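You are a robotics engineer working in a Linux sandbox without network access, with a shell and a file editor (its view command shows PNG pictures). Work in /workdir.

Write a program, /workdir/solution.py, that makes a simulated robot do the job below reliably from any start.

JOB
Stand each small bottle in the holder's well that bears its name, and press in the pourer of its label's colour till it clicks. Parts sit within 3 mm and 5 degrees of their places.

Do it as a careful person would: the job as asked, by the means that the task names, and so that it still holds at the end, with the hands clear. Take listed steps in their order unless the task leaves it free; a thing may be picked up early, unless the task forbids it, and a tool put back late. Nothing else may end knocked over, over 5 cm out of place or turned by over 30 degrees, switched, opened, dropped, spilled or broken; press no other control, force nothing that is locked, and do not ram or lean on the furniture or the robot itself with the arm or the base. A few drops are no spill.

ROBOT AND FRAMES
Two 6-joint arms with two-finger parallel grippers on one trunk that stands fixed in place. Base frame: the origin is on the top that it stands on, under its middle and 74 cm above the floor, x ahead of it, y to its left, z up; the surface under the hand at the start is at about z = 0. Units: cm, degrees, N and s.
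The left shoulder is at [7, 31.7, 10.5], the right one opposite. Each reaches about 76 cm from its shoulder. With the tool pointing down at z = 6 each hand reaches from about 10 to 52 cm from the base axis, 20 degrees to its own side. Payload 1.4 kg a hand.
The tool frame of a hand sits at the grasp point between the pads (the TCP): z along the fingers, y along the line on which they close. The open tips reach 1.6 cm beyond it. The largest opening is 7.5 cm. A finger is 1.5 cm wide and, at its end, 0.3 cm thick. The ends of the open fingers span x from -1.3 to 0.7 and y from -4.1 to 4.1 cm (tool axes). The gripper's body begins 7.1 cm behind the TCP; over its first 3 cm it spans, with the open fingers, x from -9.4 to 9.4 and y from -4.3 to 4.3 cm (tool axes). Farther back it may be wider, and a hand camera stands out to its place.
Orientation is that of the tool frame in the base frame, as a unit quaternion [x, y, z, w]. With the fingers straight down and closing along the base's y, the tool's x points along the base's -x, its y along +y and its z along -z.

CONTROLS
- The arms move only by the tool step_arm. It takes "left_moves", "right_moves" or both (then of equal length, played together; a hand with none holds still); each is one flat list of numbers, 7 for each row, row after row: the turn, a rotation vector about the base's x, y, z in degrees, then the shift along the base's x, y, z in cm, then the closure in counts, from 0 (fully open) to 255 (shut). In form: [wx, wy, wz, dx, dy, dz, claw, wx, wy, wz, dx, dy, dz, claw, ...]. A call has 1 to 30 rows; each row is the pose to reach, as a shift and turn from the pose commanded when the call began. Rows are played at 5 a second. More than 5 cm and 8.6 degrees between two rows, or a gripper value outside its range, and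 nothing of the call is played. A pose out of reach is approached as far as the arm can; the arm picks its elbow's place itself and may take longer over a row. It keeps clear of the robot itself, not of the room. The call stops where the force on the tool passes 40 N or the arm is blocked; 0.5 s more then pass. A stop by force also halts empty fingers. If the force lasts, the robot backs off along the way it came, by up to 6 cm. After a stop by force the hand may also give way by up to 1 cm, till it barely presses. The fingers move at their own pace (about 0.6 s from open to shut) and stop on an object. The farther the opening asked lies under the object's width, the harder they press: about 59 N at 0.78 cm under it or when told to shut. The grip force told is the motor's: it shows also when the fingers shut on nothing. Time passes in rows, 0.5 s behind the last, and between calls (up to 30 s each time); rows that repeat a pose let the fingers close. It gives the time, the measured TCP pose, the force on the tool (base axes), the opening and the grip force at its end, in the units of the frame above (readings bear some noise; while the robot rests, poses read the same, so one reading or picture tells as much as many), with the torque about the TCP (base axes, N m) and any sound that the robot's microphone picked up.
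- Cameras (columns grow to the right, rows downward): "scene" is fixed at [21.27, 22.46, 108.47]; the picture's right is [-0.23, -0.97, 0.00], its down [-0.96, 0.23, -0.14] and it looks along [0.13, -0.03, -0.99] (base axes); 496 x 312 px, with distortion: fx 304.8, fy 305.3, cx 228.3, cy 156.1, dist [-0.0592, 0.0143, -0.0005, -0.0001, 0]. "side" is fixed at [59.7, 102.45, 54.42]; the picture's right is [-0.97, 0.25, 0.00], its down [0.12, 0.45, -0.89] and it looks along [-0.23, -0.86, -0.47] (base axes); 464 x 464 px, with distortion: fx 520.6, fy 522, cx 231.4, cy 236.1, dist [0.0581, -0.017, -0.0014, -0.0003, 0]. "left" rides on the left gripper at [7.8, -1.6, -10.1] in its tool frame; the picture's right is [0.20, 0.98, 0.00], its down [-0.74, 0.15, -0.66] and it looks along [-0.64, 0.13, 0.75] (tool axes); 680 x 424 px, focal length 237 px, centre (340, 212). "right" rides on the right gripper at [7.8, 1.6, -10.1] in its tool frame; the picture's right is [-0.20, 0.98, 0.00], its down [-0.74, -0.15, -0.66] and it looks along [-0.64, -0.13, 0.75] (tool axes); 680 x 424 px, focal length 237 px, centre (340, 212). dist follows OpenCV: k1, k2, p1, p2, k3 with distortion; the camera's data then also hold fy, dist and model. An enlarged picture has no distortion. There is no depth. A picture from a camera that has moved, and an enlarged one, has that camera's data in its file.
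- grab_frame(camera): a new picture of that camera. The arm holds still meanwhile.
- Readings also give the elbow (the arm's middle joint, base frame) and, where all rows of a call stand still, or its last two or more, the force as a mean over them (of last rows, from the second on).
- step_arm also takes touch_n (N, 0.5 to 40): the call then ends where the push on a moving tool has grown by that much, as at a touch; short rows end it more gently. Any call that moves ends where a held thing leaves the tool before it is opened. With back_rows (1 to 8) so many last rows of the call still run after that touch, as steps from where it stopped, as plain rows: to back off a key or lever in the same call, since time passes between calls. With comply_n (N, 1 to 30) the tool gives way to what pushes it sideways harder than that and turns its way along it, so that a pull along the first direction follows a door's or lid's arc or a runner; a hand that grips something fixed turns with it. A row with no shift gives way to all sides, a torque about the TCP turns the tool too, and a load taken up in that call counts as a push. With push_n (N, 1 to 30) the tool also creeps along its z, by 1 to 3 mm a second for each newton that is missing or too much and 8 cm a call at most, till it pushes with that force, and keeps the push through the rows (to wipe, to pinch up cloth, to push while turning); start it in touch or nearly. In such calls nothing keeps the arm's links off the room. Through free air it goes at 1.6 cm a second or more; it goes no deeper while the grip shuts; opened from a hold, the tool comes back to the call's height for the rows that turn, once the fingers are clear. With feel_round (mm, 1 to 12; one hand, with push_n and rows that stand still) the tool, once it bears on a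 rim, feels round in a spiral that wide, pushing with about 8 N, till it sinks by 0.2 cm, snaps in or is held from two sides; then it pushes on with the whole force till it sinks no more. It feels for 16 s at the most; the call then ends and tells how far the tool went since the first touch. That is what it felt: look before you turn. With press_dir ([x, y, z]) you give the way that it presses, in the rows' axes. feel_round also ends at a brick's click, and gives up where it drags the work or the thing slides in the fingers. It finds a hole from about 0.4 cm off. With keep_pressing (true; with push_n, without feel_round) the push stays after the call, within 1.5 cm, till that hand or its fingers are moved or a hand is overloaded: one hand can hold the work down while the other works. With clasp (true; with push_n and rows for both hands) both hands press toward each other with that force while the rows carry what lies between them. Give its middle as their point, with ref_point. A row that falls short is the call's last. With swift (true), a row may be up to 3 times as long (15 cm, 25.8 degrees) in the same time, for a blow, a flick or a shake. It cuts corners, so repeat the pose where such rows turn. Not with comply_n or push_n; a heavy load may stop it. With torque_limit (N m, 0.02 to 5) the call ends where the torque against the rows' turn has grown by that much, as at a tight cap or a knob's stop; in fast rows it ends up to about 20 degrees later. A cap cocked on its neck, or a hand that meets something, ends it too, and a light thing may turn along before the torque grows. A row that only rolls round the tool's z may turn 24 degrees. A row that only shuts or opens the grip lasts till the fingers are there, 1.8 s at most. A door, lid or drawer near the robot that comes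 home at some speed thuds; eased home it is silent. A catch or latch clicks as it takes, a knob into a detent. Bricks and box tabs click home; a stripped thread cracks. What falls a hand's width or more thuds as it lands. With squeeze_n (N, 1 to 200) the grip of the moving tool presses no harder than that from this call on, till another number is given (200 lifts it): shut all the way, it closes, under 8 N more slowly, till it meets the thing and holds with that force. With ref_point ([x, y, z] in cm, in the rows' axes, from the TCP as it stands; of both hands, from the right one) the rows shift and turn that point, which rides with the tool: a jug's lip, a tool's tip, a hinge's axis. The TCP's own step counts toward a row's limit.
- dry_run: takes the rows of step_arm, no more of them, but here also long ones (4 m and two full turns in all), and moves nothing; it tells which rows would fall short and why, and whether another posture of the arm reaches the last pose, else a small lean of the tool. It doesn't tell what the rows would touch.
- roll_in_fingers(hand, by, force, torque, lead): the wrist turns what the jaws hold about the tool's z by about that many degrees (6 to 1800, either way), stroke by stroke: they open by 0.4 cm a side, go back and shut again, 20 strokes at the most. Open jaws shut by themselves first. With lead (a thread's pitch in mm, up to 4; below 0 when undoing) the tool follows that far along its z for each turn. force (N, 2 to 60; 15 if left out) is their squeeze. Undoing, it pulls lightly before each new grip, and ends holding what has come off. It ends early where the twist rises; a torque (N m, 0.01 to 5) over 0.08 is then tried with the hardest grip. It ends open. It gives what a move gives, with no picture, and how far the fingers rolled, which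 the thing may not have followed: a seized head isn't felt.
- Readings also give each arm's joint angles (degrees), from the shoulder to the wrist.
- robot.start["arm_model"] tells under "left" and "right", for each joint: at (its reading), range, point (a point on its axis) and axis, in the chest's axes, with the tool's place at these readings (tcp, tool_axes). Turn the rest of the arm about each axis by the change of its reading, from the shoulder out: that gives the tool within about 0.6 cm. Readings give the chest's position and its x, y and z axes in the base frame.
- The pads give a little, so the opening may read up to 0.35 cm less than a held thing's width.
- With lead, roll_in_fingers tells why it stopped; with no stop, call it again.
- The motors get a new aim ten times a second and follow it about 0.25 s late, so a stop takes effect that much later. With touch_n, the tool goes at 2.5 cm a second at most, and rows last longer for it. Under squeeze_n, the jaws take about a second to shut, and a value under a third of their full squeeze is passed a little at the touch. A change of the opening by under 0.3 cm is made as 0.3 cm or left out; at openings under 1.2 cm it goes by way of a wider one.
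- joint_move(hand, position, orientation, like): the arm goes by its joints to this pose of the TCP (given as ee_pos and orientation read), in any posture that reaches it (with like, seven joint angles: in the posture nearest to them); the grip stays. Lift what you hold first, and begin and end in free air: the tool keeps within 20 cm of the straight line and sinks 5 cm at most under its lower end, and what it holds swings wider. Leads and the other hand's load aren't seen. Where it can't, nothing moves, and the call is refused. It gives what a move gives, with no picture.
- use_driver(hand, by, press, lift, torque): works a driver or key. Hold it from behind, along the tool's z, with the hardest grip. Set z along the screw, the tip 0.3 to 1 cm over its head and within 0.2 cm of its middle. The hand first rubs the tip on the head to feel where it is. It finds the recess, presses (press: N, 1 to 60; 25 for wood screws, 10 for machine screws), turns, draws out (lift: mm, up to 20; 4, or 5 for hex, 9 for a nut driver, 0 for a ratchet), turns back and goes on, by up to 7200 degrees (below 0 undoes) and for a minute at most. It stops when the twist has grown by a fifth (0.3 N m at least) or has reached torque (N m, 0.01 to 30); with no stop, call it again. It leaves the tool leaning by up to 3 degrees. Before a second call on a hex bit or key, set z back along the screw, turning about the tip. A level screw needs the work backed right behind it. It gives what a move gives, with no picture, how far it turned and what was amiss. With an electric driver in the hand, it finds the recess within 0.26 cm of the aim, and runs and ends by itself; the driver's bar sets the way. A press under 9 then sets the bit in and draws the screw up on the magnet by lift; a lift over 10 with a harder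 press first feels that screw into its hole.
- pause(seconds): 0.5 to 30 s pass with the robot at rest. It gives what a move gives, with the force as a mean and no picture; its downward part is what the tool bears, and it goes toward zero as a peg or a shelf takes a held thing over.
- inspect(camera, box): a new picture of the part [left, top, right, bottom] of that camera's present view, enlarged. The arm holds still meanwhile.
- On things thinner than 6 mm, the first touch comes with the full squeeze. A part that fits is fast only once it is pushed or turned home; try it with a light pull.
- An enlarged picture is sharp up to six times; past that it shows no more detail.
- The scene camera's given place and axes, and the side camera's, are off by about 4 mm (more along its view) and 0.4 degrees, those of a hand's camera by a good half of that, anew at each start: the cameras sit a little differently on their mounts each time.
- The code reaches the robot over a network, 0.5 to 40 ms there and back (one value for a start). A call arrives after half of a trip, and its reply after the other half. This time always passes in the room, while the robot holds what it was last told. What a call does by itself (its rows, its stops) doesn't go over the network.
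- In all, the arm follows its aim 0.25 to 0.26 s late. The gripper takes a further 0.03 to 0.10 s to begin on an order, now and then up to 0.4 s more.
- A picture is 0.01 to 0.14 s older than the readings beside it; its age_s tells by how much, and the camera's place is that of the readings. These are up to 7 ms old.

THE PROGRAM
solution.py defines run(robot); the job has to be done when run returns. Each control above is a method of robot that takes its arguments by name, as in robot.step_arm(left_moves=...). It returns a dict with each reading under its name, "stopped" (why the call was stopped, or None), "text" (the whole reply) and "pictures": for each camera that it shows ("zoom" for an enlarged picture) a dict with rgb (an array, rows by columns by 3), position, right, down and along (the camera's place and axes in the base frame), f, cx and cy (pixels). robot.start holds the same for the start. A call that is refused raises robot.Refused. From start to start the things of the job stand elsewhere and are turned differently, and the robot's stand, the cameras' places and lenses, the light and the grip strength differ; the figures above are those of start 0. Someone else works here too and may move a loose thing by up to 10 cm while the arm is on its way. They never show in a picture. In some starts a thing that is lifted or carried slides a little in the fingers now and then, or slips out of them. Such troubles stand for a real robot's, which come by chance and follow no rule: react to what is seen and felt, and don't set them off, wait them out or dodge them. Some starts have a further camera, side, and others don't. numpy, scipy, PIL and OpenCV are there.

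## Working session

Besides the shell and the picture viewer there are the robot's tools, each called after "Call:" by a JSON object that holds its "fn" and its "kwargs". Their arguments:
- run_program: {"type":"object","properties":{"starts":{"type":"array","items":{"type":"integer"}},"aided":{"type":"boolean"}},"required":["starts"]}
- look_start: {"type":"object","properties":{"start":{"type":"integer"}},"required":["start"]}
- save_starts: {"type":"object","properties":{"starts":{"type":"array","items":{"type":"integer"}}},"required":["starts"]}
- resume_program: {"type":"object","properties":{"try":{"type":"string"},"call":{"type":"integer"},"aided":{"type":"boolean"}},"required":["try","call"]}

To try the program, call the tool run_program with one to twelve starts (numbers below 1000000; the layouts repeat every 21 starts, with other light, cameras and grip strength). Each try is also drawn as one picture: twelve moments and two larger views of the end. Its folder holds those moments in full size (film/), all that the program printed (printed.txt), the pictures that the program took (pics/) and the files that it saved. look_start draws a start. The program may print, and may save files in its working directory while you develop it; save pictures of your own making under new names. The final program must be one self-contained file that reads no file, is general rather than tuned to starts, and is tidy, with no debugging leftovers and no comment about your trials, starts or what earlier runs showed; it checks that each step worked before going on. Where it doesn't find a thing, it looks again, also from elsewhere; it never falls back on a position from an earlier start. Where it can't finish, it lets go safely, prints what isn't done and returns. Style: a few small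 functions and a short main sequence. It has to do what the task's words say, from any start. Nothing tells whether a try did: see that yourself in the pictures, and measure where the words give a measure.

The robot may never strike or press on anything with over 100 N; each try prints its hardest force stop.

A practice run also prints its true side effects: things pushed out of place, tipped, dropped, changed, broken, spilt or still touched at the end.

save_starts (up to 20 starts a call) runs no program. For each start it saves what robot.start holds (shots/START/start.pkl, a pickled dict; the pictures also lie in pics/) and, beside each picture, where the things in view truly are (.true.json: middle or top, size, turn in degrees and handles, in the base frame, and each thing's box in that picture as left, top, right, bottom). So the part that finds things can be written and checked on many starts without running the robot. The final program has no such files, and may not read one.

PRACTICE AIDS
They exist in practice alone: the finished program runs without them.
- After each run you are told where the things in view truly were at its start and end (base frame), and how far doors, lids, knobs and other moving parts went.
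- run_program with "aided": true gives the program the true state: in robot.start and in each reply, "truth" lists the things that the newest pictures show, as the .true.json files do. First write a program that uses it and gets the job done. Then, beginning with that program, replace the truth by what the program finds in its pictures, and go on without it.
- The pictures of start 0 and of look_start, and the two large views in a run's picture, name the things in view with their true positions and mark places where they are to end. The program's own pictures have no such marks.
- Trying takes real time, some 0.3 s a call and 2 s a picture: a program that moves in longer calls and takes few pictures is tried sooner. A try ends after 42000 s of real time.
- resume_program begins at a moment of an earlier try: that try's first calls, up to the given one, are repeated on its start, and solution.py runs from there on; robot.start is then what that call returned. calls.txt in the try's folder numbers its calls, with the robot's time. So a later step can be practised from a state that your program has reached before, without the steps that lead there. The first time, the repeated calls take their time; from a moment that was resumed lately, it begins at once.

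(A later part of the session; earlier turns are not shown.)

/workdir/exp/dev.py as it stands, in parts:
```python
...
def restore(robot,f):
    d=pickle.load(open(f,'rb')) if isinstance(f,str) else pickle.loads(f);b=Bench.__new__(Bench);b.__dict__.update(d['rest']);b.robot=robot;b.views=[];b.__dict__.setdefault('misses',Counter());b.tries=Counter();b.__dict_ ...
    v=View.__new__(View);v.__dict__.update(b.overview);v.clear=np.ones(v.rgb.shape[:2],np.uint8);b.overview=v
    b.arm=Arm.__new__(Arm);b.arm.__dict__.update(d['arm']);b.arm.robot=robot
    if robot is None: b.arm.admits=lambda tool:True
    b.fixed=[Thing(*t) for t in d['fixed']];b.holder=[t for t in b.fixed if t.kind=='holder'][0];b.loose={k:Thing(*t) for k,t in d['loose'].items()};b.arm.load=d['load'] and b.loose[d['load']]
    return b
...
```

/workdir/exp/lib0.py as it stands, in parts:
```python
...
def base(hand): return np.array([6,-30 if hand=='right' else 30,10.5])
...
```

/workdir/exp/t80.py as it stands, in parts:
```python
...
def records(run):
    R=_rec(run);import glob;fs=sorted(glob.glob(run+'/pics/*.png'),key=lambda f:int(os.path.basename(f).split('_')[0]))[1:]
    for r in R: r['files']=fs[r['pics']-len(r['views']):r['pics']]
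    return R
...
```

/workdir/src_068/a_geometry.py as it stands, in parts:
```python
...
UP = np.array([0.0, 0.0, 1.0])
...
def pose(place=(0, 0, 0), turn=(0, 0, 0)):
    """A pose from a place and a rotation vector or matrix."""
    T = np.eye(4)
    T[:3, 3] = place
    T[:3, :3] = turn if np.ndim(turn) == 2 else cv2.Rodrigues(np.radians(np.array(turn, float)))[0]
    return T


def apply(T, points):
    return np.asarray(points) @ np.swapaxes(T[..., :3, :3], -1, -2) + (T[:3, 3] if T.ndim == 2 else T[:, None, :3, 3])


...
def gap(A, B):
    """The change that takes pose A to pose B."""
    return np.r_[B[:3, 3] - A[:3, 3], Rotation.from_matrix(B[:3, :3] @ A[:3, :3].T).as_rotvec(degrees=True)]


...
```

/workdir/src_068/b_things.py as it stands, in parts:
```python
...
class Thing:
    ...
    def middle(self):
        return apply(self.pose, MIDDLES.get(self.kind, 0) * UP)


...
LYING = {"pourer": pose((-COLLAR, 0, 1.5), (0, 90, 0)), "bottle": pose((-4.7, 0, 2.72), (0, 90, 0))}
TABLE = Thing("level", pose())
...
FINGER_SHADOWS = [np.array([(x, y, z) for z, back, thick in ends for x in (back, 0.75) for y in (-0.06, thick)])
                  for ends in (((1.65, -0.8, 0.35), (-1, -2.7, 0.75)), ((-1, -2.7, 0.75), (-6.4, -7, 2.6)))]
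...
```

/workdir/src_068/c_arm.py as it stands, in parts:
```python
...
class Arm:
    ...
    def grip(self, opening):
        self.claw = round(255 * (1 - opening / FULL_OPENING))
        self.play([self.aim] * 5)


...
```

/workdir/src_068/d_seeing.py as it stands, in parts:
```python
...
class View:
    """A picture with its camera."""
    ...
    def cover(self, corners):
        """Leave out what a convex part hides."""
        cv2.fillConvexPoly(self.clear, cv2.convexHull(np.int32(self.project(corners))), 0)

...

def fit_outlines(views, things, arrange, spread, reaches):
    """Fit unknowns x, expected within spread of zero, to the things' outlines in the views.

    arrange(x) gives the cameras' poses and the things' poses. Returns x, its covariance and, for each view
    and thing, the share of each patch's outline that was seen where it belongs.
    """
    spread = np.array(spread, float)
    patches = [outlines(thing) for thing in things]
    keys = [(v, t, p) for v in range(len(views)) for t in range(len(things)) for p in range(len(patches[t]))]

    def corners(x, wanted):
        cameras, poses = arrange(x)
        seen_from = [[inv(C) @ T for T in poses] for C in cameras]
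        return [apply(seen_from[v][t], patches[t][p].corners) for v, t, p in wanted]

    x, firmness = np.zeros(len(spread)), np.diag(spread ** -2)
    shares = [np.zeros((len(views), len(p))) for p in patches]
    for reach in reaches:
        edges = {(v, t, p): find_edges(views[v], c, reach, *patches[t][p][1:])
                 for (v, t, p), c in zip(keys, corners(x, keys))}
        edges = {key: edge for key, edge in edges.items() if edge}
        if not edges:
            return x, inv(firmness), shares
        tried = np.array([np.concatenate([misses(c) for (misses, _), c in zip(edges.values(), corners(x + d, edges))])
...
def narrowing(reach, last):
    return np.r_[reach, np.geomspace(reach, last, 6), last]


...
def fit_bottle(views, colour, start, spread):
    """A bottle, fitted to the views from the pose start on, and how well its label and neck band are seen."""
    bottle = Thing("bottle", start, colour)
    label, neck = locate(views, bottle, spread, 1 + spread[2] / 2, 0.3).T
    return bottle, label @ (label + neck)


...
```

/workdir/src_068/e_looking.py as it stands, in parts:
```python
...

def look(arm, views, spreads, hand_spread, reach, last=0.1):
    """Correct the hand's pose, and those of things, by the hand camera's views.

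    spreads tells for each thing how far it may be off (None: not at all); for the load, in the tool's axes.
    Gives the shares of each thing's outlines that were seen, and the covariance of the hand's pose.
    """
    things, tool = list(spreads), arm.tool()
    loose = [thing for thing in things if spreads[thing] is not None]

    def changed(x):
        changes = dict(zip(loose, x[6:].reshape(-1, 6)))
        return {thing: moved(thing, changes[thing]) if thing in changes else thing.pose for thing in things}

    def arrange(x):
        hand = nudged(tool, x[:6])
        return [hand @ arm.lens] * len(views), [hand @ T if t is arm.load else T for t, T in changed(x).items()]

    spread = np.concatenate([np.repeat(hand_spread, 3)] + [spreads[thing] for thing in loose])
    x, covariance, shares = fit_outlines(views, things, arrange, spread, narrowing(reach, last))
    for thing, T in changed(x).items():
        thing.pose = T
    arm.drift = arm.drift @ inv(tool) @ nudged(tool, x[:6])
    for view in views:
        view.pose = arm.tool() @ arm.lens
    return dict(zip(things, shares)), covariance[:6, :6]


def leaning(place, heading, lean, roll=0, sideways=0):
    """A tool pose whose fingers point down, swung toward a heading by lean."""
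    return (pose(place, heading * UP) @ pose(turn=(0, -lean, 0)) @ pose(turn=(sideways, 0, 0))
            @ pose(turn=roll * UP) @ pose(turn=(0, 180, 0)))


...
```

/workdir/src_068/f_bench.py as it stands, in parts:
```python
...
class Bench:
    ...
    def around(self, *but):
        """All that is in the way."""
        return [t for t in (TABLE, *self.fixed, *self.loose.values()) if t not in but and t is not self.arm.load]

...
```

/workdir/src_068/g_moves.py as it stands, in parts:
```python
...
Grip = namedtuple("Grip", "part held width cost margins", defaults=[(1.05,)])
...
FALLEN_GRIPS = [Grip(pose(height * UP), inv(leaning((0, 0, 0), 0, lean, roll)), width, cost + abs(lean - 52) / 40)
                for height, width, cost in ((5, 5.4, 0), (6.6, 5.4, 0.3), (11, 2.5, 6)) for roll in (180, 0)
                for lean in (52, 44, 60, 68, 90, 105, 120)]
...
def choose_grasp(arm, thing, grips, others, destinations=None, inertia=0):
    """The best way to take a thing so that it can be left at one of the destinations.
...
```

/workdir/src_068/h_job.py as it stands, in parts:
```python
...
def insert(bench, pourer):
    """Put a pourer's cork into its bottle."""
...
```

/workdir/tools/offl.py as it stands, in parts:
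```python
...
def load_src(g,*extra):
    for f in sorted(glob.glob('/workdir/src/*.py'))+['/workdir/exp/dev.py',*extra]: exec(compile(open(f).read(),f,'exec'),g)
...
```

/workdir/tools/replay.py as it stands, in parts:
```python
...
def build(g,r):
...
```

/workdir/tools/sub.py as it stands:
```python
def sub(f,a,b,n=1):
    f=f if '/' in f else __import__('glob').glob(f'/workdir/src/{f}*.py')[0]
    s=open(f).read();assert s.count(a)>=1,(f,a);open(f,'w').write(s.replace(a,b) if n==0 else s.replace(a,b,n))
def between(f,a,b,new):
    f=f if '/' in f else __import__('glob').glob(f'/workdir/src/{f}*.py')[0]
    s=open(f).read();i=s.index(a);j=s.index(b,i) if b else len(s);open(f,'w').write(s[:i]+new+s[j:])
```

```bash
cd /workdir; cat > exp/t87.py <<'EOF'
import sys,json,glob,numpy as np,cv2
sys.path.insert(0,'/workdir')
from tools.offl import load_src
g={};load_src(g);globals().update({k:v for k,v in g.items() if not k.startswith('__')})
def V(run,n):
    d=json.load(open(f'runs/{run}/pics/{n}.json'));d['rgb']=cv2.imread(f'runs/{run}/pics/{n}.png')[...,::-1].copy();return View(d)
b=restore(None,'runs/072_start254/state193.pkl')
lens=b.arm.lens
vs=[V('071_start254','244_left'),V('071_start254','245_zoom')];vs[1].pose=vs[0].pose
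t,s=fit_bottle(vs,'orange',pose((63.4,41.9,5)),(1,1,1,2,2,2))
tool=vs[0].pose@inv(lens);H=inv(tool)@t.pose
print('tcp in bottle frame',inv(H)[:3,3],'lean',np.degrees(np.arccos(-H[2,2])),'axis in tool',H[:3,2],'tool',tool[:3,3])
print('point 6.6 in tool',apply(H,6.6*UP))
x=b.loose['bottle','blue'];print(x.pose.round(2),x.middle(),b.arm.base[:3,3])
EOF
python3 - < exp/t87.py; sed -n 107,150p runs/072_start254/log.txt | cut -c1-250
```

```text
tcp in bottle frame [-1.07 -0.68  8.23] lean 36.95722052934984 axis in tool [-0.6  -0.02 -0.8 ] tool [63.43 41.87 12.93]
point 6.6 in tool [0.02 0.47 2.01]
[[ 0.03 -0.35  0.94 64.06]
 [ 0.01  0.94  0.35 24.24]
 [-1.   -0.    0.03  2.55]
 [ 0.    0.    0.    1.  ]] [69.68 26.33  2.71] [ 6.   30.01 10.49]
>> stand blue bottle
saved 142 stand
>> take blue bottle
>> reach_for blue bottle
143 t=154.6 n5 held [17.9   9.8   7.96] aim-q [-0.21 -0.37 -0.91  0.49 -0.55  0.36] F [ 0.55  0.19 -1.04] op 7.5 
144 t=160.3 n25 held [61.16 27.41 12.39] aim-q [ 0.34  1.25  0.12 -0.98  0.93 -0.52] F [-1.2  0.  -0.6] op 7.5 
 look d030 hand [ 0.02 -0.04  0.18 -0.37  0.05  0.02] | h 0.0  | bb [0.95 0.88] [-0.12  0.39 -0.    0.56 -0.17 -0.  ]
147 t=162.1 n5 held [60.53 27.44 12.79] aim-q [ 0.32  1.2   0.12 -0.96  0.83 -0.52] F [-1.33 -0.12  0.37] op 7.5 
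148 t=164.5 n9 held [65.07 27.56  8.49] aim-q [ 0.37  1.23 -0.87 -1.03 -0.48 -0.47] F [-4.9 -0.1 -1.4] op 7.5 
 look d031 hand [-0.01  0.04  0.    0.14  0.07  0.04] | h 0.0  | bb [0.96 0.91] [ 0.03 -0.08 -0.   -0.22 -0.11 -0.  ]
151 t=167.0 n9 held [66.8  27.62  6.66] aim-q [ 0.33  1.54 -1.33 -0.73 -0.49 -0.47] F [-4.9 -0.3 -0.6] op 7.5 
<< reach_for 11.3s (5.4, 0.4)
152 t=168.7 n5 held [66.88 27.6   6.71] aim-q [ 0.3   1.42 -1.07 -0.76 -0.3  -0.47] F [-5.02 -0.55 -0.04] op 5.31 
153 t=171.9 n13 held [67.14 27.66  4.05] aim-q [ 0.28  0.51 -2.85 -0.46 -0.28 -0.37] F [-5.   0.7 -4.7] op 5.31 
 look d032 hand [ 0.  0.  0.  0.  0. -0.] | h 0.0  | bb [0.98 0.84] [-0.    0.02 -0.01  0.1   0.3  -0.14]
<< take 17.5s 
>> bring
156 t=174.7 n13 held [58.62 21.01  8.05] aim-q [0. 0. 0. 0. 0. 0.] F [ 3.  -0.5  0.6] op 0.0 {'stopped': 'stopped in row 8 (left hand): the held thing left the tool; the commanded pose is now the measured one', 'stopped in row 8 (left hand)': 'the he
!! bring the arm was stopped: stopped in row 8 (left hand): the held thing left the tool; the commanded pose is now the measured one
!! stand the arm was stopped: stopped in row 8 (left hand): the held thing left the tool; the commanded pose is now the measured one
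>> back_out
saved 156 back_out
157 t=175.8 n3 held [58.15 21.16 14.67] aim-q [-0.06  0.09 -0.52  0.21  0.11 -0.03] F [-1.46  0.08 -0.88] op 0.0 
158 t=177.7 n5 held [58.16 21.14 14.69] aim-q [-0.02  0.09 -0.51  0.23  0.03 -0.03] F [-1.41  0.19 -0.8 ] op 3.5 
159 t=179.5 n6 held [55.84 21.66 16.51] aim-q [ 0.5  -1.29  0.58  1.06 -0.77 -0.36] F [ 2.7 -0.2  0.5] op 3.5 
160 t=181.1 n5 held [53.58 22.22 18.48] aim-q [ 0.39 -1.14  0.39  1.15 -0.58 -0.5 ] F [ 3.5 -0.5  1.4] op 3.5 
<< back_out 3.7s 
161 t=184.9 n16 held [15.9  10.76 24.23] aim-q [-0.65 -0.27  0.45  0.88 -0.31  1.13] F [1.2 0.4 1.7] op 3.5 
 look d033 hand [ 0.07  0.11 -0.01  0.22 -0.17  0.08] | h 6.1 
165 t=188.6 n14 held [19.49 12.28 24.1 ] aim-q [-0.38  0.36 -0.68  0.59  0.69 -0.63] F [-0.2  0.9 -2.8] op 3.5 
 look d034 hand [-0.19  0.06 -0.14  0.64 -0.04  0.17] | h 10.2 
167 t=192.2 n14 held [26.64 21.69 24.18] aim-q [ 0.21 -0.49  0.6  -0.64 -0.87  0.66] F [0.6 0.  0.9] op 3.5 
 look d035 hand [ 0.09 -0.07  0.   -0.1  -0.18  0.07] | h 9.7 
169 t=194.6 n7 held [27.88 32.85 23.98] aim-q [ 0.27  0.64 -1.12 -0.57  0.84 -0.5 ] F [ 0.4 -0.8 -0.4] op 3.5 
 look d036 hand [ 0.14 -0.1   0.11 -0.54 -0.3   0.04] | h 7.4 
171 t=198.3 n15 held [32.97 50.55 24.13] aim-q [ 0.37  0.83 -0.98  0.66  0.75 -0.72] F [-1.6 -1.7 -1.5] op 3.5 
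 look d037 hand [ 0.25 -0.2   0.15 -0.23 -0.32  0.41] | h 4.1 
175 t=200.6 n7 held [25.55 40.08 24.23] aim-q [-0.32 -0.42  0.85 -0.89  0.86  0.42] F [0.8 1.  1.2] op 3.5 
 look d038 hand [ 0.26 -0.04  0.09  0.12 -0.43  0.18] | h 3.1 
177 t=202.8 n7 held [28.12 29.   23.99] aim-q [-0.39  0.49 -1.08  0.87  0.75  0.94] F [-0.7  0.9 -1.5] op 3.5 
 look d039 hand [ 0.07  0.11  0.01  0.14 -0.05  0.47] | h 8.1 
179 t=205.2 n8 held [29.49 14.63 24.09] aim-q [-0.1   0.57 -0.87 -0.81 -0.24 -0.66] F [-0.7  0.6 -1.6] op 3.5 
 look d040 hand [ 0.01  0.25 -0.14  0.56  0.02  0.15] | h 6.7 
== survey 48s | None block [31.9 24.3 -0. ] 0 | blue bottle [69.7 26.3  2.7] 89 | orange bottle [63.8 40.1  6. ] 0 | green bottle [43.2  4.1  6. ] 0 | red bottle [27.7 35.   6. ] 0 | blue pourer [19.8 20.8  1.6] 90 | orange pourer [40.2 39.5  1.6] 90
```

```bash
cd /workdir; cat > exp/t87.py <<'EOF'
import sys,json,glob,numpy as np,cv2,os
sys.path.insert(0,'/workdir')
from tools.offl import load_src
g={};load_src(g);globals().update({k:v for k,v in g.items() if not k.startswith('__')})
def V(run,n):
    d=json.load(open(f'runs/{run}/pics/{n}.json'));d['rgb']=cv2.imread(f'runs/{run}/pics/{n}.png')[...,::-1].copy();return View(d)
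b=restore(None,'runs/072_start254/state193.pkl')
lens=b.arm.lens
def report(run,a,z,h):
    vs=[V(run,a),V(run,z)];vs[1].pose=vs[0].pose
    t,s=max((fit_bottle(vs,'orange',pose((63.3+dx,41.6,h+dz)),(1,1,1,2,2,2)) for dx in (-1,0,1) for dz in (-1,0,1)),key=lambda p:p[1])
    tool=vs[0].pose@inv(lens);H=inv(tool)@t.pose
    print(run,a,round(s,2),'foot',t.pose[:3,3],'lean',np.degrees(np.arccos(-H[2,2])).round(1),'tool',tool[:3,3],'point 6.6 in tool',apply(H,6.6*UP))
for a,z,h in (('234_left','235_zoom',0.4),('238_left','239_zoom',0.4),('244_left','245_zoom',5)): report('071_start254',a,z,h)
from tools.replay import records
for run in ('072_start254','072_start233'):
    rs=[r for r in records('runs/'+run) if r['by']!='tour' and r['id'] in ((41,42,43) if '254' in run else (38,39,40))]
    for r,h in zip(rs,(0.4,0.4,4.8)):
        report(run,*[os.path.basename(f)[:-4] for f in r['files']],h)
EOF
python3 - < exp/t87.py
```

```text
071_start254 234_left 1.83 foot [63.37 41.63  0.45] lean 35.2 tool [58.76 40.24 13.25] point 6.6 in tool [-0.13  0.69  7.76]
071_start254 238_left 2.04 foot [63.28 41.85  0.39] lean 35.7 tool [61.89 41.36 10.06] point 6.6 in tool [0.75 0.11 3.26]
071_start254 244_left 2.48 foot [63.43 41.93  5.  ] lean 35.6 tool [63.43 41.87 12.93] point 6.6 in tool [ 0.99 -0.    0.92]
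072_start254 220_left 1.9 foot [63.36 41.81  0.44] lean 36.8 tool [58.7  41.03 14.24] point 6.6 in tool [ 0.69 -0.05  8.54]
072_start254 225_left 1.88 foot [63.35 41.62  0.42] lean 36.1 tool [61.71 41.62  9.29] point 6.6 in tool [ 0.19 -0.39  2.71]
072_start254 236_left 2.46 foot [63.42 41.63  4.94] lean 36.4 tool [63.11 41.46 11.4 ] point 6.6 in tool [-0.22  0.03  0.01]
072_start233 244_left 2.04 foot [63.31 41.46  0.58] lean 34.1 tool [58.26 40.38 12.4 ] point 6.6 in tool [-1.11  0.36  7.16]
072_start233 250_left 2.01 foot [63.31 41.38  0.55] lean 35.8 tool [61.81 41.42  8.96] point 6.6 in tool [ 0.05 -0.36  2.24]
072_start233 256_left 2.49 foot [63.11 41.38  4.81] lean 37.7 tool [63.31 41.5  11.34] point 6.6 in tool [ 0.2  -0.14 -0.25]
```

```bash
cd /workdir; cat > exp/t88.py <<'EOF'
import sys,json,glob,numpy as np,cv2,os
sys.path.insert(0,'/workdir')
from tools.offl import load_src
g={};load_src(g);globals().update({k:v for k,v in g.items() if not k.startswith('__')})
def V(run,n):
    d=json.load(open(f'runs/{run}/pics/{n}.json'));d['rgb']=cv2.imread(f'runs/{run}/pics/{n}.png')[...,::-1].copy();return View(d)
b=restore(None,'runs/072_start254/state193.pkl')
lens=b.arm.lens;rng=np.random.default_rng(1)
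for a,z,foot,spread in (('234_left','235_zoom',(63.37,41.63,.45),0.7),('238_left','239_zoom',(63.28,41.85,.39),0.3)):
  for k in range(14):
    vs=[V('071_start254',a),V('071_start254',z)];vs[1].pose=vs[0].pose;T0=vs[0].pose@inv(lens)
    class A:
        drift=np.eye(4);load=None;opening=7.5
        def tool(s): return T0@s.drift
    arm=A();arm.lens=lens
    n=rng.normal(0,[.6,.4,.35]);t=Thing('bottle',pose(np.array(foot)+n),'orange')
    for view, corners, side in itertools.product(vs, FINGER_SHADOWS, (-1, 1)):
        view.cover(apply(arm.tool(), (corners + [0, arm.opening / 2, 0]) * [1, side, 1]))
    sh=look(arm,vs,{t:(spread,spread,.03,.5,.5,.1)},(.25,.4),1.5*spread)[0][t].max(0)
    print(a,n,sh,apply(inv(arm.tool())@t.pose,6.6*UP))
EOF
python3 - < exp/t88.py
```

```text
234_left [0.21 0.33 0.12] [0.4  0.33] [-0.61  0.7   7.26]
234_left [-0.78  0.36  0.16] [0.75 0.73] [-0.13  0.7   7.79]
234_left [-0.32  0.23  0.13] [0.75 0.73] [-0.13  0.7   7.79]
234_left [0.18 0.01 0.19] [0.39 0.33] [-0.62  0.7   7.27]
234_left [-0.44 -0.07 -0.17] [0.75 0.73] [-0.13  0.7   7.8 ]
234_left [ 0.36  0.02 -0.1 ] [0.38 0.33] [-0.66  0.71  7.3 ]
234_left [-0.47 -0.1   0.  ] [0.75 0.73] [-0.13  0.7   7.79]
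234_left [-0.17  0.52  0.35] [0.39 0.37] [-0.61  0.7   7.26]
234_left [-1.63 -0.76 -0.06] [0.75 0.73] [-0.13  0.7   7.79]
234_left [-0.25  0.09  0.08] [0.75 0.73] [-0.13  0.7   7.79]
234_left [ 1.27 -0.44 -0.13] [0.42 0.33] [-0.7   0.73  7.35]
234_left [1.23 0.26 0.23] [0.39 0.33] [-0.66  0.72  7.31]
234_left [-0.31 -0.66  0.06] [0.75 0.73] [-0.13  0.7   7.79]
234_left [ 0.07 -0.49 -0.24] [0.75 0.73] [-0.13  0.7   7.8 ]
238_left [-0.04 -0.38 -0.03] [0.77 0.61] [0.74 0.12 3.28]
238_left [ 0.06  0.01 -0.18] [0.77 0.61] [0.74 0.12 3.28]
238_left [0.36 0.36 0.11] [0.77 0.61] [0.74 0.12 3.28]
238_left [-0.49  0.29 -0.18] [0.77 0.61] [0.75 0.12 3.28]
238_left [ 0.53 -0.43  0.32] [0.31 0.37] [-0.06  0.17  3.56]
238_left [-0.01 -0.5  -0.11] [0.77 0.61] [0.75 0.12 3.28]
238_left [ 0.03  0.11 -0.34] [0.77 0.61] [0.74 0.12 3.28]
238_left [-0.66  0.08 -0.16] [0.77 0.61] [0.75 0.12 3.28]
238_left [ 0.14  0.3  -0.58] [0.77 0.61] [0.74 0.12 3.29]
238_left [ 0.15  0.49 -0.1 ] [0.77 0.61] [0.74 0.12 3.28]
238_left [-0.49  0.3   0.09] [0.77 0.61] [0.75 0.12 3.28]
238_left [ 0.54 -0.14 -0.52] [0.77 0.61] [0.74 0.12 3.29]
238_left [-0.07 -0.18  0.27] [0.77 0.61] [0.75 0.12 3.28]
238_left [ 0.12 -0.65 -0.42] [0.77 0.61] [0.74 0.12 3.28]
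```

```bash
cd /workdir; cat > exp/t89.py <<'EOF'
import sys,json,glob,numpy as np,cv2,os,time
sys.path.insert(0,'/workdir')
from tools.offl import load_src
g={};load_src(g);globals().update({k:v for k,v in g.items() if not k.startswith('__')})
b=restore(None,'runs/072_start254/state193.pkl');arm=b.arm
x=b.loose['bottle','blue']
for k in [('bottle','orange')]: del b.loose[k]
def grips(leans,parts,margins=(1.05,)):
    return [Grip(pose(h*UP),pose(d*UP)@inv(leaning((0,0,0),0,lean,roll)),w,c+abs(lean-52)/40,margins) for h,w,d,c in parts for roll in (180,0) for lean in leans]
sets={'now':FALLEN_GRIPS,
 'leans':grips((52,44,60,68,36,28,90,105,120,132,144,152),((5,5.4,0,0),(6.6,5.4,0,.3),(11,2.5,0,6))),
 'more':grips((52,44,60,68,36,28,80,90,105,120,132,144,152),((5,5.4,0,0),(6.6,5.4,0,.3),(2.5,5.4,0.6,2),(6.6,5.4,0.8,2),(11,2.5,0,6),(11,2.5,1,7)),(1.05,0.4))}
for name,G in sets.items():
    print(name,len(G))
    for r in (52,56,60,64,68,72):
        row='';t=time.time()
        for yaw in range(0,181,15):
            x.pose=pose((6+r,30,0),yaw*UP)@LYING['bottle']
            gr=choose_grasp(arm,x,G,[t for t in b.around(x,TABLE) if t.kind!='leaflet'])
            row+=' .  ' if not gr.grip else f'{"N" if gr.grip.width<3 else "B"}{gr.cost:<3.0f}'
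        print(r,row,f'{(time.time()-t)/13:.1f}s')
EOF
python3 - < exp/t89.py; ls runs/*/looks.pkl | wc -l; df -h /workdir | tail -1
```

```text
now 42
52 B2  B2  B2  B2  B2  B2  B2  B2  B3  B2  B2  B2  B2   0.1s
56 B2  B2  B2  B2  B3  B3  N8  B1  B1  B1  B1  B1  B1   0.1s
60  .   .   .   .   .   .   .  N8  B1  B1  B1  B1  B1   0.1s
64  .   .   .   .   .   .   .   .  N7  B1  B1  B1  B4   0.1s
68  .   .   .   .   .   .   .   .   .  N7  N7  B2  N7   0.1s
72  .   .   .   .   .   .   .   .   .   .  N7  N7  N10  0.1s
leans 72
52 B2  B2  B2  B2  B2  B2  B2  B2  B3  B2  B2  B2  B2   0.1s
56 B2  B2  B2  B2  B3  B3  N8  B1  B1  B1  B1  B1  B1   0.1s
60  .   .  B6  B3  B3  N9   .  N8  B1  B1  B1  B1  B1   0.1s
64  .  B11 B3   .   .   .   .   .  N7  B1  B1  B1  B4   0.1s
68  .   .   .   .   .   .   .   .   .  N7  N7  B2  N7   0.1s
72  .   .   .   .   .   .   .   .   .   .  N7  N7  N10  0.1s
more 156
52 B2  B2  B2  B2  B2  B2  B2  B2  B3  B2  B2  B2  B2   0.2s
56 B2  B2  B2  B2  B3  B3  B4  B1  B1  B1  B1  B1  B1   0.2s
60 B4  B4  B4  B3  B3  B4  B4  B3  B1  B1  B1  B1  B1   0.2s
64 B8  B6  B3  B4  B4  B5  B6  B4  B3  B1  B1  B1  B3   0.2s
68 B4  B4  B4  B4  B6  N9  N9  N8  B4  B3  B3  B2  B3   0.3s
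72  .  B5  B5   .  N13 N9  N9  N8  N8  N8  N7  N7  N8   0.3s
96
/dev/vda        252G   15G   67G  19% /
```

```bash
cd /workdir; cat > exp/ed1.py <<'EOF'
import sys;sys.path.insert(0,'tools')
from sub import *
sub('d','def fit_outlines(views, things, arrange, spread, reaches):\n    """Fit unknowns x, expected within spread of zero, to the things\' outlines in the views.',
 'def fit_outlines(views, things, arrange, spread, reaches, start=0):\n    """Fit unknowns x, expected within spread of zero, to the things\' outlines in the views, from x = start on.')
sub('d','x, firmness = np.zeros(len(spread)), np.diag(spread ** -2)','x, firmness = start + np.zeros(len(spread)), np.diag(spread ** -2)')
sub('e','def look(arm, views, spreads, hand_spread, reach, last=0.1):','def look(arm, views, spreads, hand_spread, reach, last=0.1, heights=(0,)):')
sub('e','''    Gives the shares of each thing's outlines that were seen, and the covariance of the hand's pose.
''','''    The fit is begun with the hand higher by each of the heights, and the best one counts.
    Gives the shares of each thing's outlines that were seen, and the covariance of the hand's pose.
''')
sub('e','''    x, covariance, shares = fit_outlines(views, things, arrange, spread, narrowing(reach, last))
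''','''    fits = [fit_outlines(views, things, arrange, spread, narrowing(reach, last), start)
            for start in np.outer(heights, np.arange(len(spread)) == 2)]
    x, covariance, shares = max(fits, key=lambda fit: sum(map(np.sum, fit[2])))
''')
EOF
python3 - < exp/ed1.py; cat > exp/t90.py <<'EOF'
import sys,json,glob,numpy as np,cv2,os,time
sys.path.insert(0,'/workdir')
from tools.offl import load_src
g={};load_src(g);globals().update({k:v for k,v in g.items() if not k.startswith('__')})
from tools.replay import records,build
n=0;t0=time.time()
for run in sorted(glob.glob('runs/0[5-7]*/looks.pkl'))[::-1]:
    run=os.path.dirname(run)
    try: rs=records(run)
    except Exception as e: print(run,e);continue
    for r in rs:
        if r['by']!='refine': continue
        main=[i for i,t in enumerate(r['things']) if t[0]=='bottle' and t[3] is not None and t[3][3]==0.5]
        if not main or len(r['files'])<2: continue
        res=[]
        for hs in ((0,),(0,-.7,.7)):
            arm,vs,sp=build(g,r);th=list(sp)[main[0]]
            for view, corners, side in itertools.product(vs, FINGER_SHADOWS, (-1, 1)):
                view.cover(apply(arm.tool(), (corners + [0, arm.opening / 2, 0]) * [1, side, 1]))
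            sh=look(arm,vs,sp,*r['args'],heights=hs)[0]
            res.append((apply(inv(arm.tool())@th.pose,6.6*UP),sh[th].max(0),sum(s.sum() for s in sh.values()),gap(r['tool'],arm.tool())[:3]))
        n+=1
        if norm(res[0][0]-res[1][0])>0.08 or res[0][1].sum()<1: print(run[5:],r['id'],th,res[1][0]-res[0][0],res[0][1],res[1][1],f'{res[0][2]:.1f} {res[1][2]:.1f}',res[0][3],res[1][3],flush=True)
    if time.time()-t0>520: break
print(n,'looks',run)
EOF
python3 - < exp/t90.py
```

```text
069_start232 63 green bottle [-0.13 -0.04  0.23] [0.85 0.64] [0.86 0.74] 2.6 3.0 [ 0.08 -0.04 -0.1 ] [ 0.01 -0.1   0.05]
068_start232 8 orange bottle [ 0.05  0.29 -0.25] [0.05 0.23] [0.06 0.28] 1.1 1.2 [-0.04 -0.04  0.57] [-0.45 -0.57  0.23]
068_start232 9 orange bottle [0. 0. 0.] [0.05 0.27] [0.05 0.27] 1.6 1.6 [-0.1  -0.08  0.32] [-0.1  -0.08  0.32]
068_start232 12 orange bottle [-0.01  0.    0.02] [0.03 0.29] [0.01 0.28] 1.8 1.8 [0.26 0.4  0.33] [0.25 0.4  0.35]
068_start232 13 orange bottle [0. 0. 0.] [0.05 0.4 ] [0.05 0.4 ] 0.5 0.5 [-0.01 -0.    0.09] [-0.01 -0.    0.09]
068_start232 14 orange bottle [ 0.47  0.39 -0.02] [0.05 0.  ] [0.12 0.  ] 0.0 0.2 [ 0.1   0.07 -0.06] [ 0.2  -0.14  0.14]
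068_start232 19 orange bottle [0.12 0.45 0.21] [0.18 0.06] [0.12 0.01] 1.2 1.3 [0.3  0.46 0.12] [0.3  0.27 0.37]
067_start232 16 orange bottle [0.   0.01 0.22] [0.09 0.  ] [0.09 0.  ] 0.4 0.4 [-0.37 -0.   -0.28] [-0.68 -0.03 -0.07]
067_start232 17 orange bottle [ 1.16 -0.21  0.77] [0.05 0.  ] [0.06 0.08] 1.1 1.4 [-0.18 -0.11 -0.23] [ 0.01 -0.19  0.81]
067_start232 20 orange bottle [ 0.16 -0.07 -0.04] [0.04 0.04] [0.04 0.09] 0.1 0.2 [-0.1   0.01 -0.02] [-0.1   0.04 -0.  ]
067_start232 21 orange bottle [ 0.01 -0.   -0.05] [0.2  0.04] [0.21 0.05] 0.7 0.8 [-0.01 -0.1  -0.11] [ 0.06 -0.12 -0.17]
067_start232 22 orange bottle [-0.61  0.09 -0.3 ] [0.08 0.11] [0.1  0.19] 0.2 0.3 [-0.07  0.11  0.05] [-0.12 -0.17  0.11]
067_start232 25 orange bottle [-0.04  1.04  0.05] [0.26 0.  ] [0.25 0.  ] 0.3 0.3 [-0.1   0.09 -0.07] [-0.14 -0.11 -0.08]
067_start232 26 orange bottle [-0.68 -0.21 -0.06] [0.03 0.02] [0.02 0.21] 0.1 0.2 [ 0.03 -0.05  0.13] [-0.01  0.   -0.38]
067_start232 59 orange bottle [0. 0. 0.] [0.14 0.  ] [0.14 0.  ] 0.1 0.1 [0.11 0.07 0.02] [0.11 0.07 0.02]
067_start232 60 orange bottle [-0.19  0.01  0.14] [0.18 0.08] [0.17 0.09] 0.3 0.4 [-0.04  0.24 -0.14] [-0.12  0.28 -0.08]
067_start232 61 orange bottle [ 0.72  0.03 -0.13] [0.04 0.  ] [0.08 0.  ] 0.0 0.1 [ 0.06 -0.1   0.1 ] [ 0.19 -0.17  0.22]
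067_start232 94 orange bottle [-0.  0.  0.] [0.15 0.  ] [0.15 0.  ] 0.1 0.1 [0.1  0.   0.04] [0.1  0.   0.04]
067_start232 95 orange bottle [0. 0. 0.] [0.19 0.14] [0.19 0.14] 0.4 0.4 [ 0.44  0.02 -0.31] [ 0.44  0.02 -0.31]
067_start232 96 orange bottle [-0.82  0.01 -0.26] [0.19 0.02] [0.22 0.16] 0.3 0.4 [0.01 0.11 0.38] [-0.07  0.15 -0.31]
067_start232 129 orange bottle [0. 0. 0.] [0.13 0.  ] [0.13 0.  ] 0.1 0.1 [0.06 0.12 0.1 ] [0.06 0.12 0.1 ]
067_start232 130 orange bottle [0. 0. 0.] [0.16 0.  ] [0.16 0.  ] 0.2 0.2 [-0.    0.21 -0.07] [-0.    0.21 -0.07]
067_start232 131 orange bottle [0. 0. 0.] [0.12 0.19] [0.12 0.19] 0.4 0.4 [ 0.43  0.   -0.33] [ 0.43  0.   -0.33]
067_start232 132 orange bottle [0. 0. 0.] [0.12 0.21] [0.12 0.21] 0.4 0.4 [ 0.2  -0.01 -0.4 ] [ 0.2  -0.01 -0.4 ]
067_start232 165 orange bottle [-0.   -0.    0.01] [0.16 0.  ] [0.16 0.  ] 0.2 0.2 [-0.05 -0.15  0.03] [-0.05 -0.15  0.04]
067_start232 166 orange bottle [-0.64 -0.6  -0.27] [0.09 0.  ] [0.11 0.  ] 0.1 0.2 [-0.06 -0.01  0.32] [-0.09  0.14 -0.22]
067_start232 167 orange bottle [-1.59  0.1   1.3 ] [0.13 0.19] [0.14 0.24] 0.3 0.4 [ 0.35 -0.07 -0.28] [-0.39  0.32 -0.16]
067_start232 182 orange bottle [-0.   -0.    0.01] [0.43 0.  ] [0.43 0.  ] 0.5 0.5 [ 0.18  0.13 -0.14] [ 0.18  0.13 -0.14]
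067_start232 183 orange bottle [0. 0. 0.] [0.32 0.  ] [0.32 0.  ] 0.4 0.4 [0.2  0.1  0.04] [0.2  0.1  0.04]
067_start232 208 orange bottle [-0. -0.  0.] [0.14 0.03] [0.14 0.03] 0.2 0.2 [0.06 0.11 0.09] [0.05 0.11 0.1 ]
067_start232 209 orange bottle [-0.66 -0.22 -0.16] [0.1 0. ] [0.09 0.01] 0.2 0.2 [-0.01 -0.06  0.3 ] [-0.11  0.   -0.15]
067_start232 210 orange bottle [ 0.6  -0.05 -0.51] [0.08 0.  ] [0.11 0.08] 0.1 0.3 [-0.02  0.06  0.18] [0.3  0.03 0.01]
067_start232 218 orange bottle [ 0.12 -0.46  0.03] [0.24 0.04] [0.31 0.  ] 1.1 1.1 [ 0.17  0.28 -0.13] [ 0.17  0.29 -0.05]
067_start232 286 orange bottle [-0.08 -0.27  1.62] [0.02 0.24] [0.   0.28] 1.1 1.3 [-0.06 -0.78 -0.04] [0.1  0.41 0.59]
067_start232 287 orange bottle [ 0.8   0.29 -0.32] [0.03 0.26] [0.09 0.12] 1.5 1.7 [0.14 0.4  0.17] [0.25 0.27 0.62]
067_start232 288 orange bottle [0. 0. 0.] [0.06 0.2 ] [0.06 0.2 ] 2.3 2.3 [-0.01  0.57  0.32] [-0.01  0.57  0.32]
067_start232 289 orange bottle [0. 0. 0.] [0.2  0.29] [0.2  0.29] 3.5 3.5 [ 0.27  0.62 -0.05] [ 0.27  0.62 -0.05]
067_start232 292 orange bottle [-0.   -0.    0.01] [0.03 0.17] [0.03 0.17] 0.2 0.2 [0.01 0.04 0.01] [0.01 0.04 0.01]
067_start232 293 orange bottle [0. 0. 0.] [0.25 0.  ] [0.25 0.  ] 0.4 0.4 [-0.2  -0.22 -0.21] [-0.2  -0.22 -0.21]
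067_start232 294 orange bottle [0. 0. 0.] [0.08 0.  ] [0.08 0.  ] 0.1 0.1 [-0.03 -0.01  0.  ] [-0.03 -0.01  0.  ]
067_start232 297 orange bottle [-0.71 -0.01 -0.26] [0.07 0.06] [0.06 0.17] 0.2 0.3 [ 0.26 -0.19  0.12] [ 0.25 -0.19 -0.61]
067_start232 326 orange bottle [-2.81  1.09  1.42] [0.15 0.02] [0.15 0.  ] 0.2 0.2 [0.16 0.03 0.16] [-0.2   0.1  -0.28]
067_start232 327 orange bottle [0. 0. 0.] [0.05 0.23] [0.05 0.23] 0.3 0.3 [ 0.15 -0.08 -0.33] [ 0.15 -0.08 -0.33]
067_start232 333 orange bottle [ 0.13 -0.21 -0.34] [0.08 0.  ] [0.07 0.  ] 0.9 1.3 [-0.01 -0.26  0.29] [-0.22 -0.49  0.1 ]
060_start208 53 green bottle [-0.04 -0.01  0.09] [0.77 0.76] [0.8 0.7] 5.2 5.3 [ 0.08 -0.08 -0.06] [-0.11  0.05  0.05]
059_start187 35 orange bottle [-0.75 -0.17  0.43] [0.   0.19] [0.   0.35] 0.2 0.3 [ 0.03 -0.05 -0.05] [-0.04 -0.13 -0.06]
059_start187 36 orange bottle [0. 0. 0.] [0.1  0.19] [0.1  0.19] 0.4 0.4 [ 0.01 -0.25  0.06] [ 0.01 -0.25  0.06]
059_start187 39 orange bottle [0. 0. 0.] [0.02 0.24] [0.02 0.24] 0.3 0.3 [-0.08 -0.04 -0.22] [-0.08 -0.04 -0.22]
059_start187 40 orange bottle [ 0.34  0.03 -0.4 ] [0.11 0.2 ] [0.2  0.19] 0.4 0.5 [-0.12  0.08  0.05] [-0.1   0.13 -0.21]
059_start187 41 orange bottle [0.5  0.   0.23] [0.16 0.  ] [0.25 0.02] 0.2 0.3 [ 0.09  0.09 -0.16] [0.14 0.24 0.23]
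059_start187 47 orange bottle [0. 0. 0.] [0.25 0.23] [0.25 0.23] 1.3 1.3 [-0.02  0.2   0.15] [-0.02  0.2   0.15]
059_start187 48 green bottle [ 0.43 -0.64 -0.09] [0.1 0. ] [0.1 0. ] 1.5 1.6 [-0.45 -0.36  0.09] [-0.5  -0.35  0.08]
059_start187 49 green bottle [0. 0. 0.] [0.23 0.04] [0.23 0.04] 1.0 1.0 [-0.12  0.06  0.08] [-0.12  0.06  0.08]
059_start187 54 green bottle [-0.6  -0.01  0.07] [0.08 0.22] [0.09 0.25] 0.9 1.0 [ 0.15  0.32 -0.11] [ 0.13  0.34 -0.16]
059_start187 55 red bottle [ 0. -0.  0.] [0.07 0.  ] [0.07 0.  ] 0.1 0.1 [-0.03  0.01 -0.09] [-0.03  0.01 -0.09]
059_start187 56 red bottle [-0.19 -0.43  1.45] [0.18 0.31] [0.17 0.33] 0.5 0.5 [0.18 0.08 0.19] [-0.37  0.06  0.9 ]
059_start187 73 red bottle [-0.01 -0.01  0.06] [0.08 0.  ] [0.08 0.  ] 0.1 0.1 [0.02 0.03 0.11] [0.01 0.03 0.14]
059_start187 74 red bottle [ 0.58 -0.33 -0.62] [0.   0.29] [0.15 0.37] 0.3 0.5 [-0.02 -0.04  0.37] [0.25 0.22 0.45]
059_start187 83 red bottle [0. 0. 0.] [0.1 0. ] [0.1 0. ] 0.1 0.1 [0.05 0.13 0.14] [0.05 0.13 0.14]
059_start187 84 red bottle [-0.27 -0.08  1.55] [0.18 0.35] [0.18 0.37] 0.5 0.5 [0.22 0.12 0.23] [-0.36  0.1   0.94]
059_start187 88 red bottle [0. 0. 0.] [0.08 0.  ] [0.08 0.  ] 0.1 0.1 [-0.06 -0.04 -0.11] [-0.06 -0.04 -0.11]
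059_start187 105 red bottle [0. 0. 0.] [0.1 0. ] [0.1 0. ] 0.1 0.1 [ 0.01 -0.03 -0.23] [ 0.01 -0.03 -0.23]
059_start187 106 red bottle [-0.82 -0.46 -0.46] [0.   0.01] [0.23 0.  ] 0.0 0.3 [ 0.    0.01 -0.  ] [-0.17  0.24 -0.78]
059_start187 112 red bottle [0. 0. 0.] [0.08 0.  ] [0.08 0.  ] 0.7 0.7 [-0.1   0.06 -0.04] [-0.1   0.06 -0.04]
056_start187 87 orange bottle [-0.56 -0.21  0.21] [0.21 0.26] [0.18 0.27] 0.8 0.8 [ 0.02 -0.03 -0.03] [-0.01 -0.09  0.01]
056_start187 88 orange bottle [-0.  0.  0.] [0.47 0.31] [0.47 0.31] 1.3 1.3 [0. 0. 0.] [ 0. -0. -0.]
056_start187 89 orange bottle [-1.   -0.46 -0.27] [0.15 0.32] [0.17 0.21] 0.7 0.7 [0.03 0.04 0.14] [-0.23 -0.25 -0.5 ]
056_start187 90 orange bottle [-0.01  0.02  0.03] [0.4 0. ] [0.4 0. ] 0.7 0.7 [-0.   -0.05  0.23] [ 0.   -0.06  0.25]
050_start185 50 orange bottle [ 0.07 -0.04 -0.01] [0.6  0.77] [0.47 0.77] 16.4 16.4 [-0.04  0.04 -0.06] [-0.06 -0.   -0.08]
383 looks runs/050_start174
```

```bash
cd /workdir; sed -i 's/1.5\*spread)\[0\]\[t\]/1.5*spread,heights=(0,-.7,.7))[0][t]/' exp/t88.py; python3 - < exp/t88.py | awk '{print}' | cut -c1-90; sed -n '/^def refine/,/^def fits_better/p' src/g_moves.py | tail -8
```

```text
234_left [0.21 0.33 0.12] [0.75 0.73] [-0.13  0.7   7.8 ]
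234_left [-0.78  0.36  0.16] [0.75 0.73] [-0.13  0.7   7.79]
234_left [-0.32  0.23  0.13] [0.75 0.73] [-0.13  0.7   7.79]
234_left [0.18 0.01 0.19] [0.75 0.73] [-0.13  0.7   7.79]
234_left [-0.44 -0.07 -0.17] [0.75 0.73] [-0.13  0.7   7.8 ]
234_left [ 0.36  0.02 -0.1 ] [0.75 0.73] [-0.13  0.7   7.8 ]
234_left [-0.47 -0.1   0.  ] [0.75 0.73] [-0.13  0.7   7.79]
234_left [-0.17  0.52  0.35] [0.75 0.73] [-0.13  0.7   7.79]
234_left [-1.63 -0.76 -0.06] [0.75 0.73] [-0.13  0.7   7.79]
234_left [-0.25  0.09  0.08] [0.75 0.73] [-0.13  0.7   7.79]
234_left [ 1.27 -0.44 -0.13] [0.75 0.73] [-0.14  0.7   7.8 ]
234_left [1.23 0.26 0.23] [0.43 0.45] [-1.8   1.22  8.84]
234_left [-0.31 -0.66  0.06] [0.75 0.73] [-0.13  0.7   7.79]
234_left [ 0.07 -0.49 -0.24] [0.75 0.73] [-0.13  0.7   7.8 ]
238_left [-0.04 -0.38 -0.03] [0.77 0.61] [0.75 0.12 3.28]
238_left [ 0.06  0.01 -0.18] [0.77 0.61] [0.74 0.12 3.28]
238_left [0.36 0.36 0.11] [0.77 0.61] [0.74 0.12 3.28]
238_left [-0.49  0.29 -0.18] [0.77 0.61] [0.75 0.12 3.28]
238_left [ 0.53 -0.43  0.32] [0.77 0.61] [0.74 0.12 3.28]
238_left [-0.01 -0.5  -0.11] [0.77 0.61] [0.75 0.12 3.28]
238_left [ 0.03  0.11 -0.34] [0.77 0.61] [0.74 0.12 3.28]
238_left [-0.66  0.08 -0.16] [0.77 0.61] [0.75 0.12 3.28]
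238_left [ 0.14  0.3  -0.58] [0.77 0.61] [0.74 0.12 3.29]
238_left [ 0.15  0.49 -0.1 ] [0.77 0.61] [0.74 0.12 3.28]
238_left [-0.49  0.3   0.09] [0.77 0.61] [0.75 0.12 3.28]
238_left [ 0.54 -0.14 -0.52] [0.77 0.61] [0.74 0.12 3.29]
238_left [-0.07 -0.18  0.27] [0.77 0.61] [0.75 0.12 3.28]
238_left [ 0.12 -0.65 -0.42] [0.77 0.61] [0.74 0.12 3.28]
        spreads[thing] = (spread, spread, 0.15, 2, 2, 0.1 + tilt(thing.pose) / 10)
    views = hand_views(arm, (thing.middle(), spread + (6.5 if thing.kind == "bottle" else 4.5)))
    for view, corners, side in itertools.product(views, FINGER_SHADOWS, (-1, 1)):
        view.cover(apply(arm.tool(), (corners + [0, arm.opening / 2, 0]) * [1, side, 1]))
    return views, look(arm, views, spreads, (0.25, 0.4), 1.5 * spread)[0][thing].max(0)


def fits_better(bench, views, pourer, rival):
```

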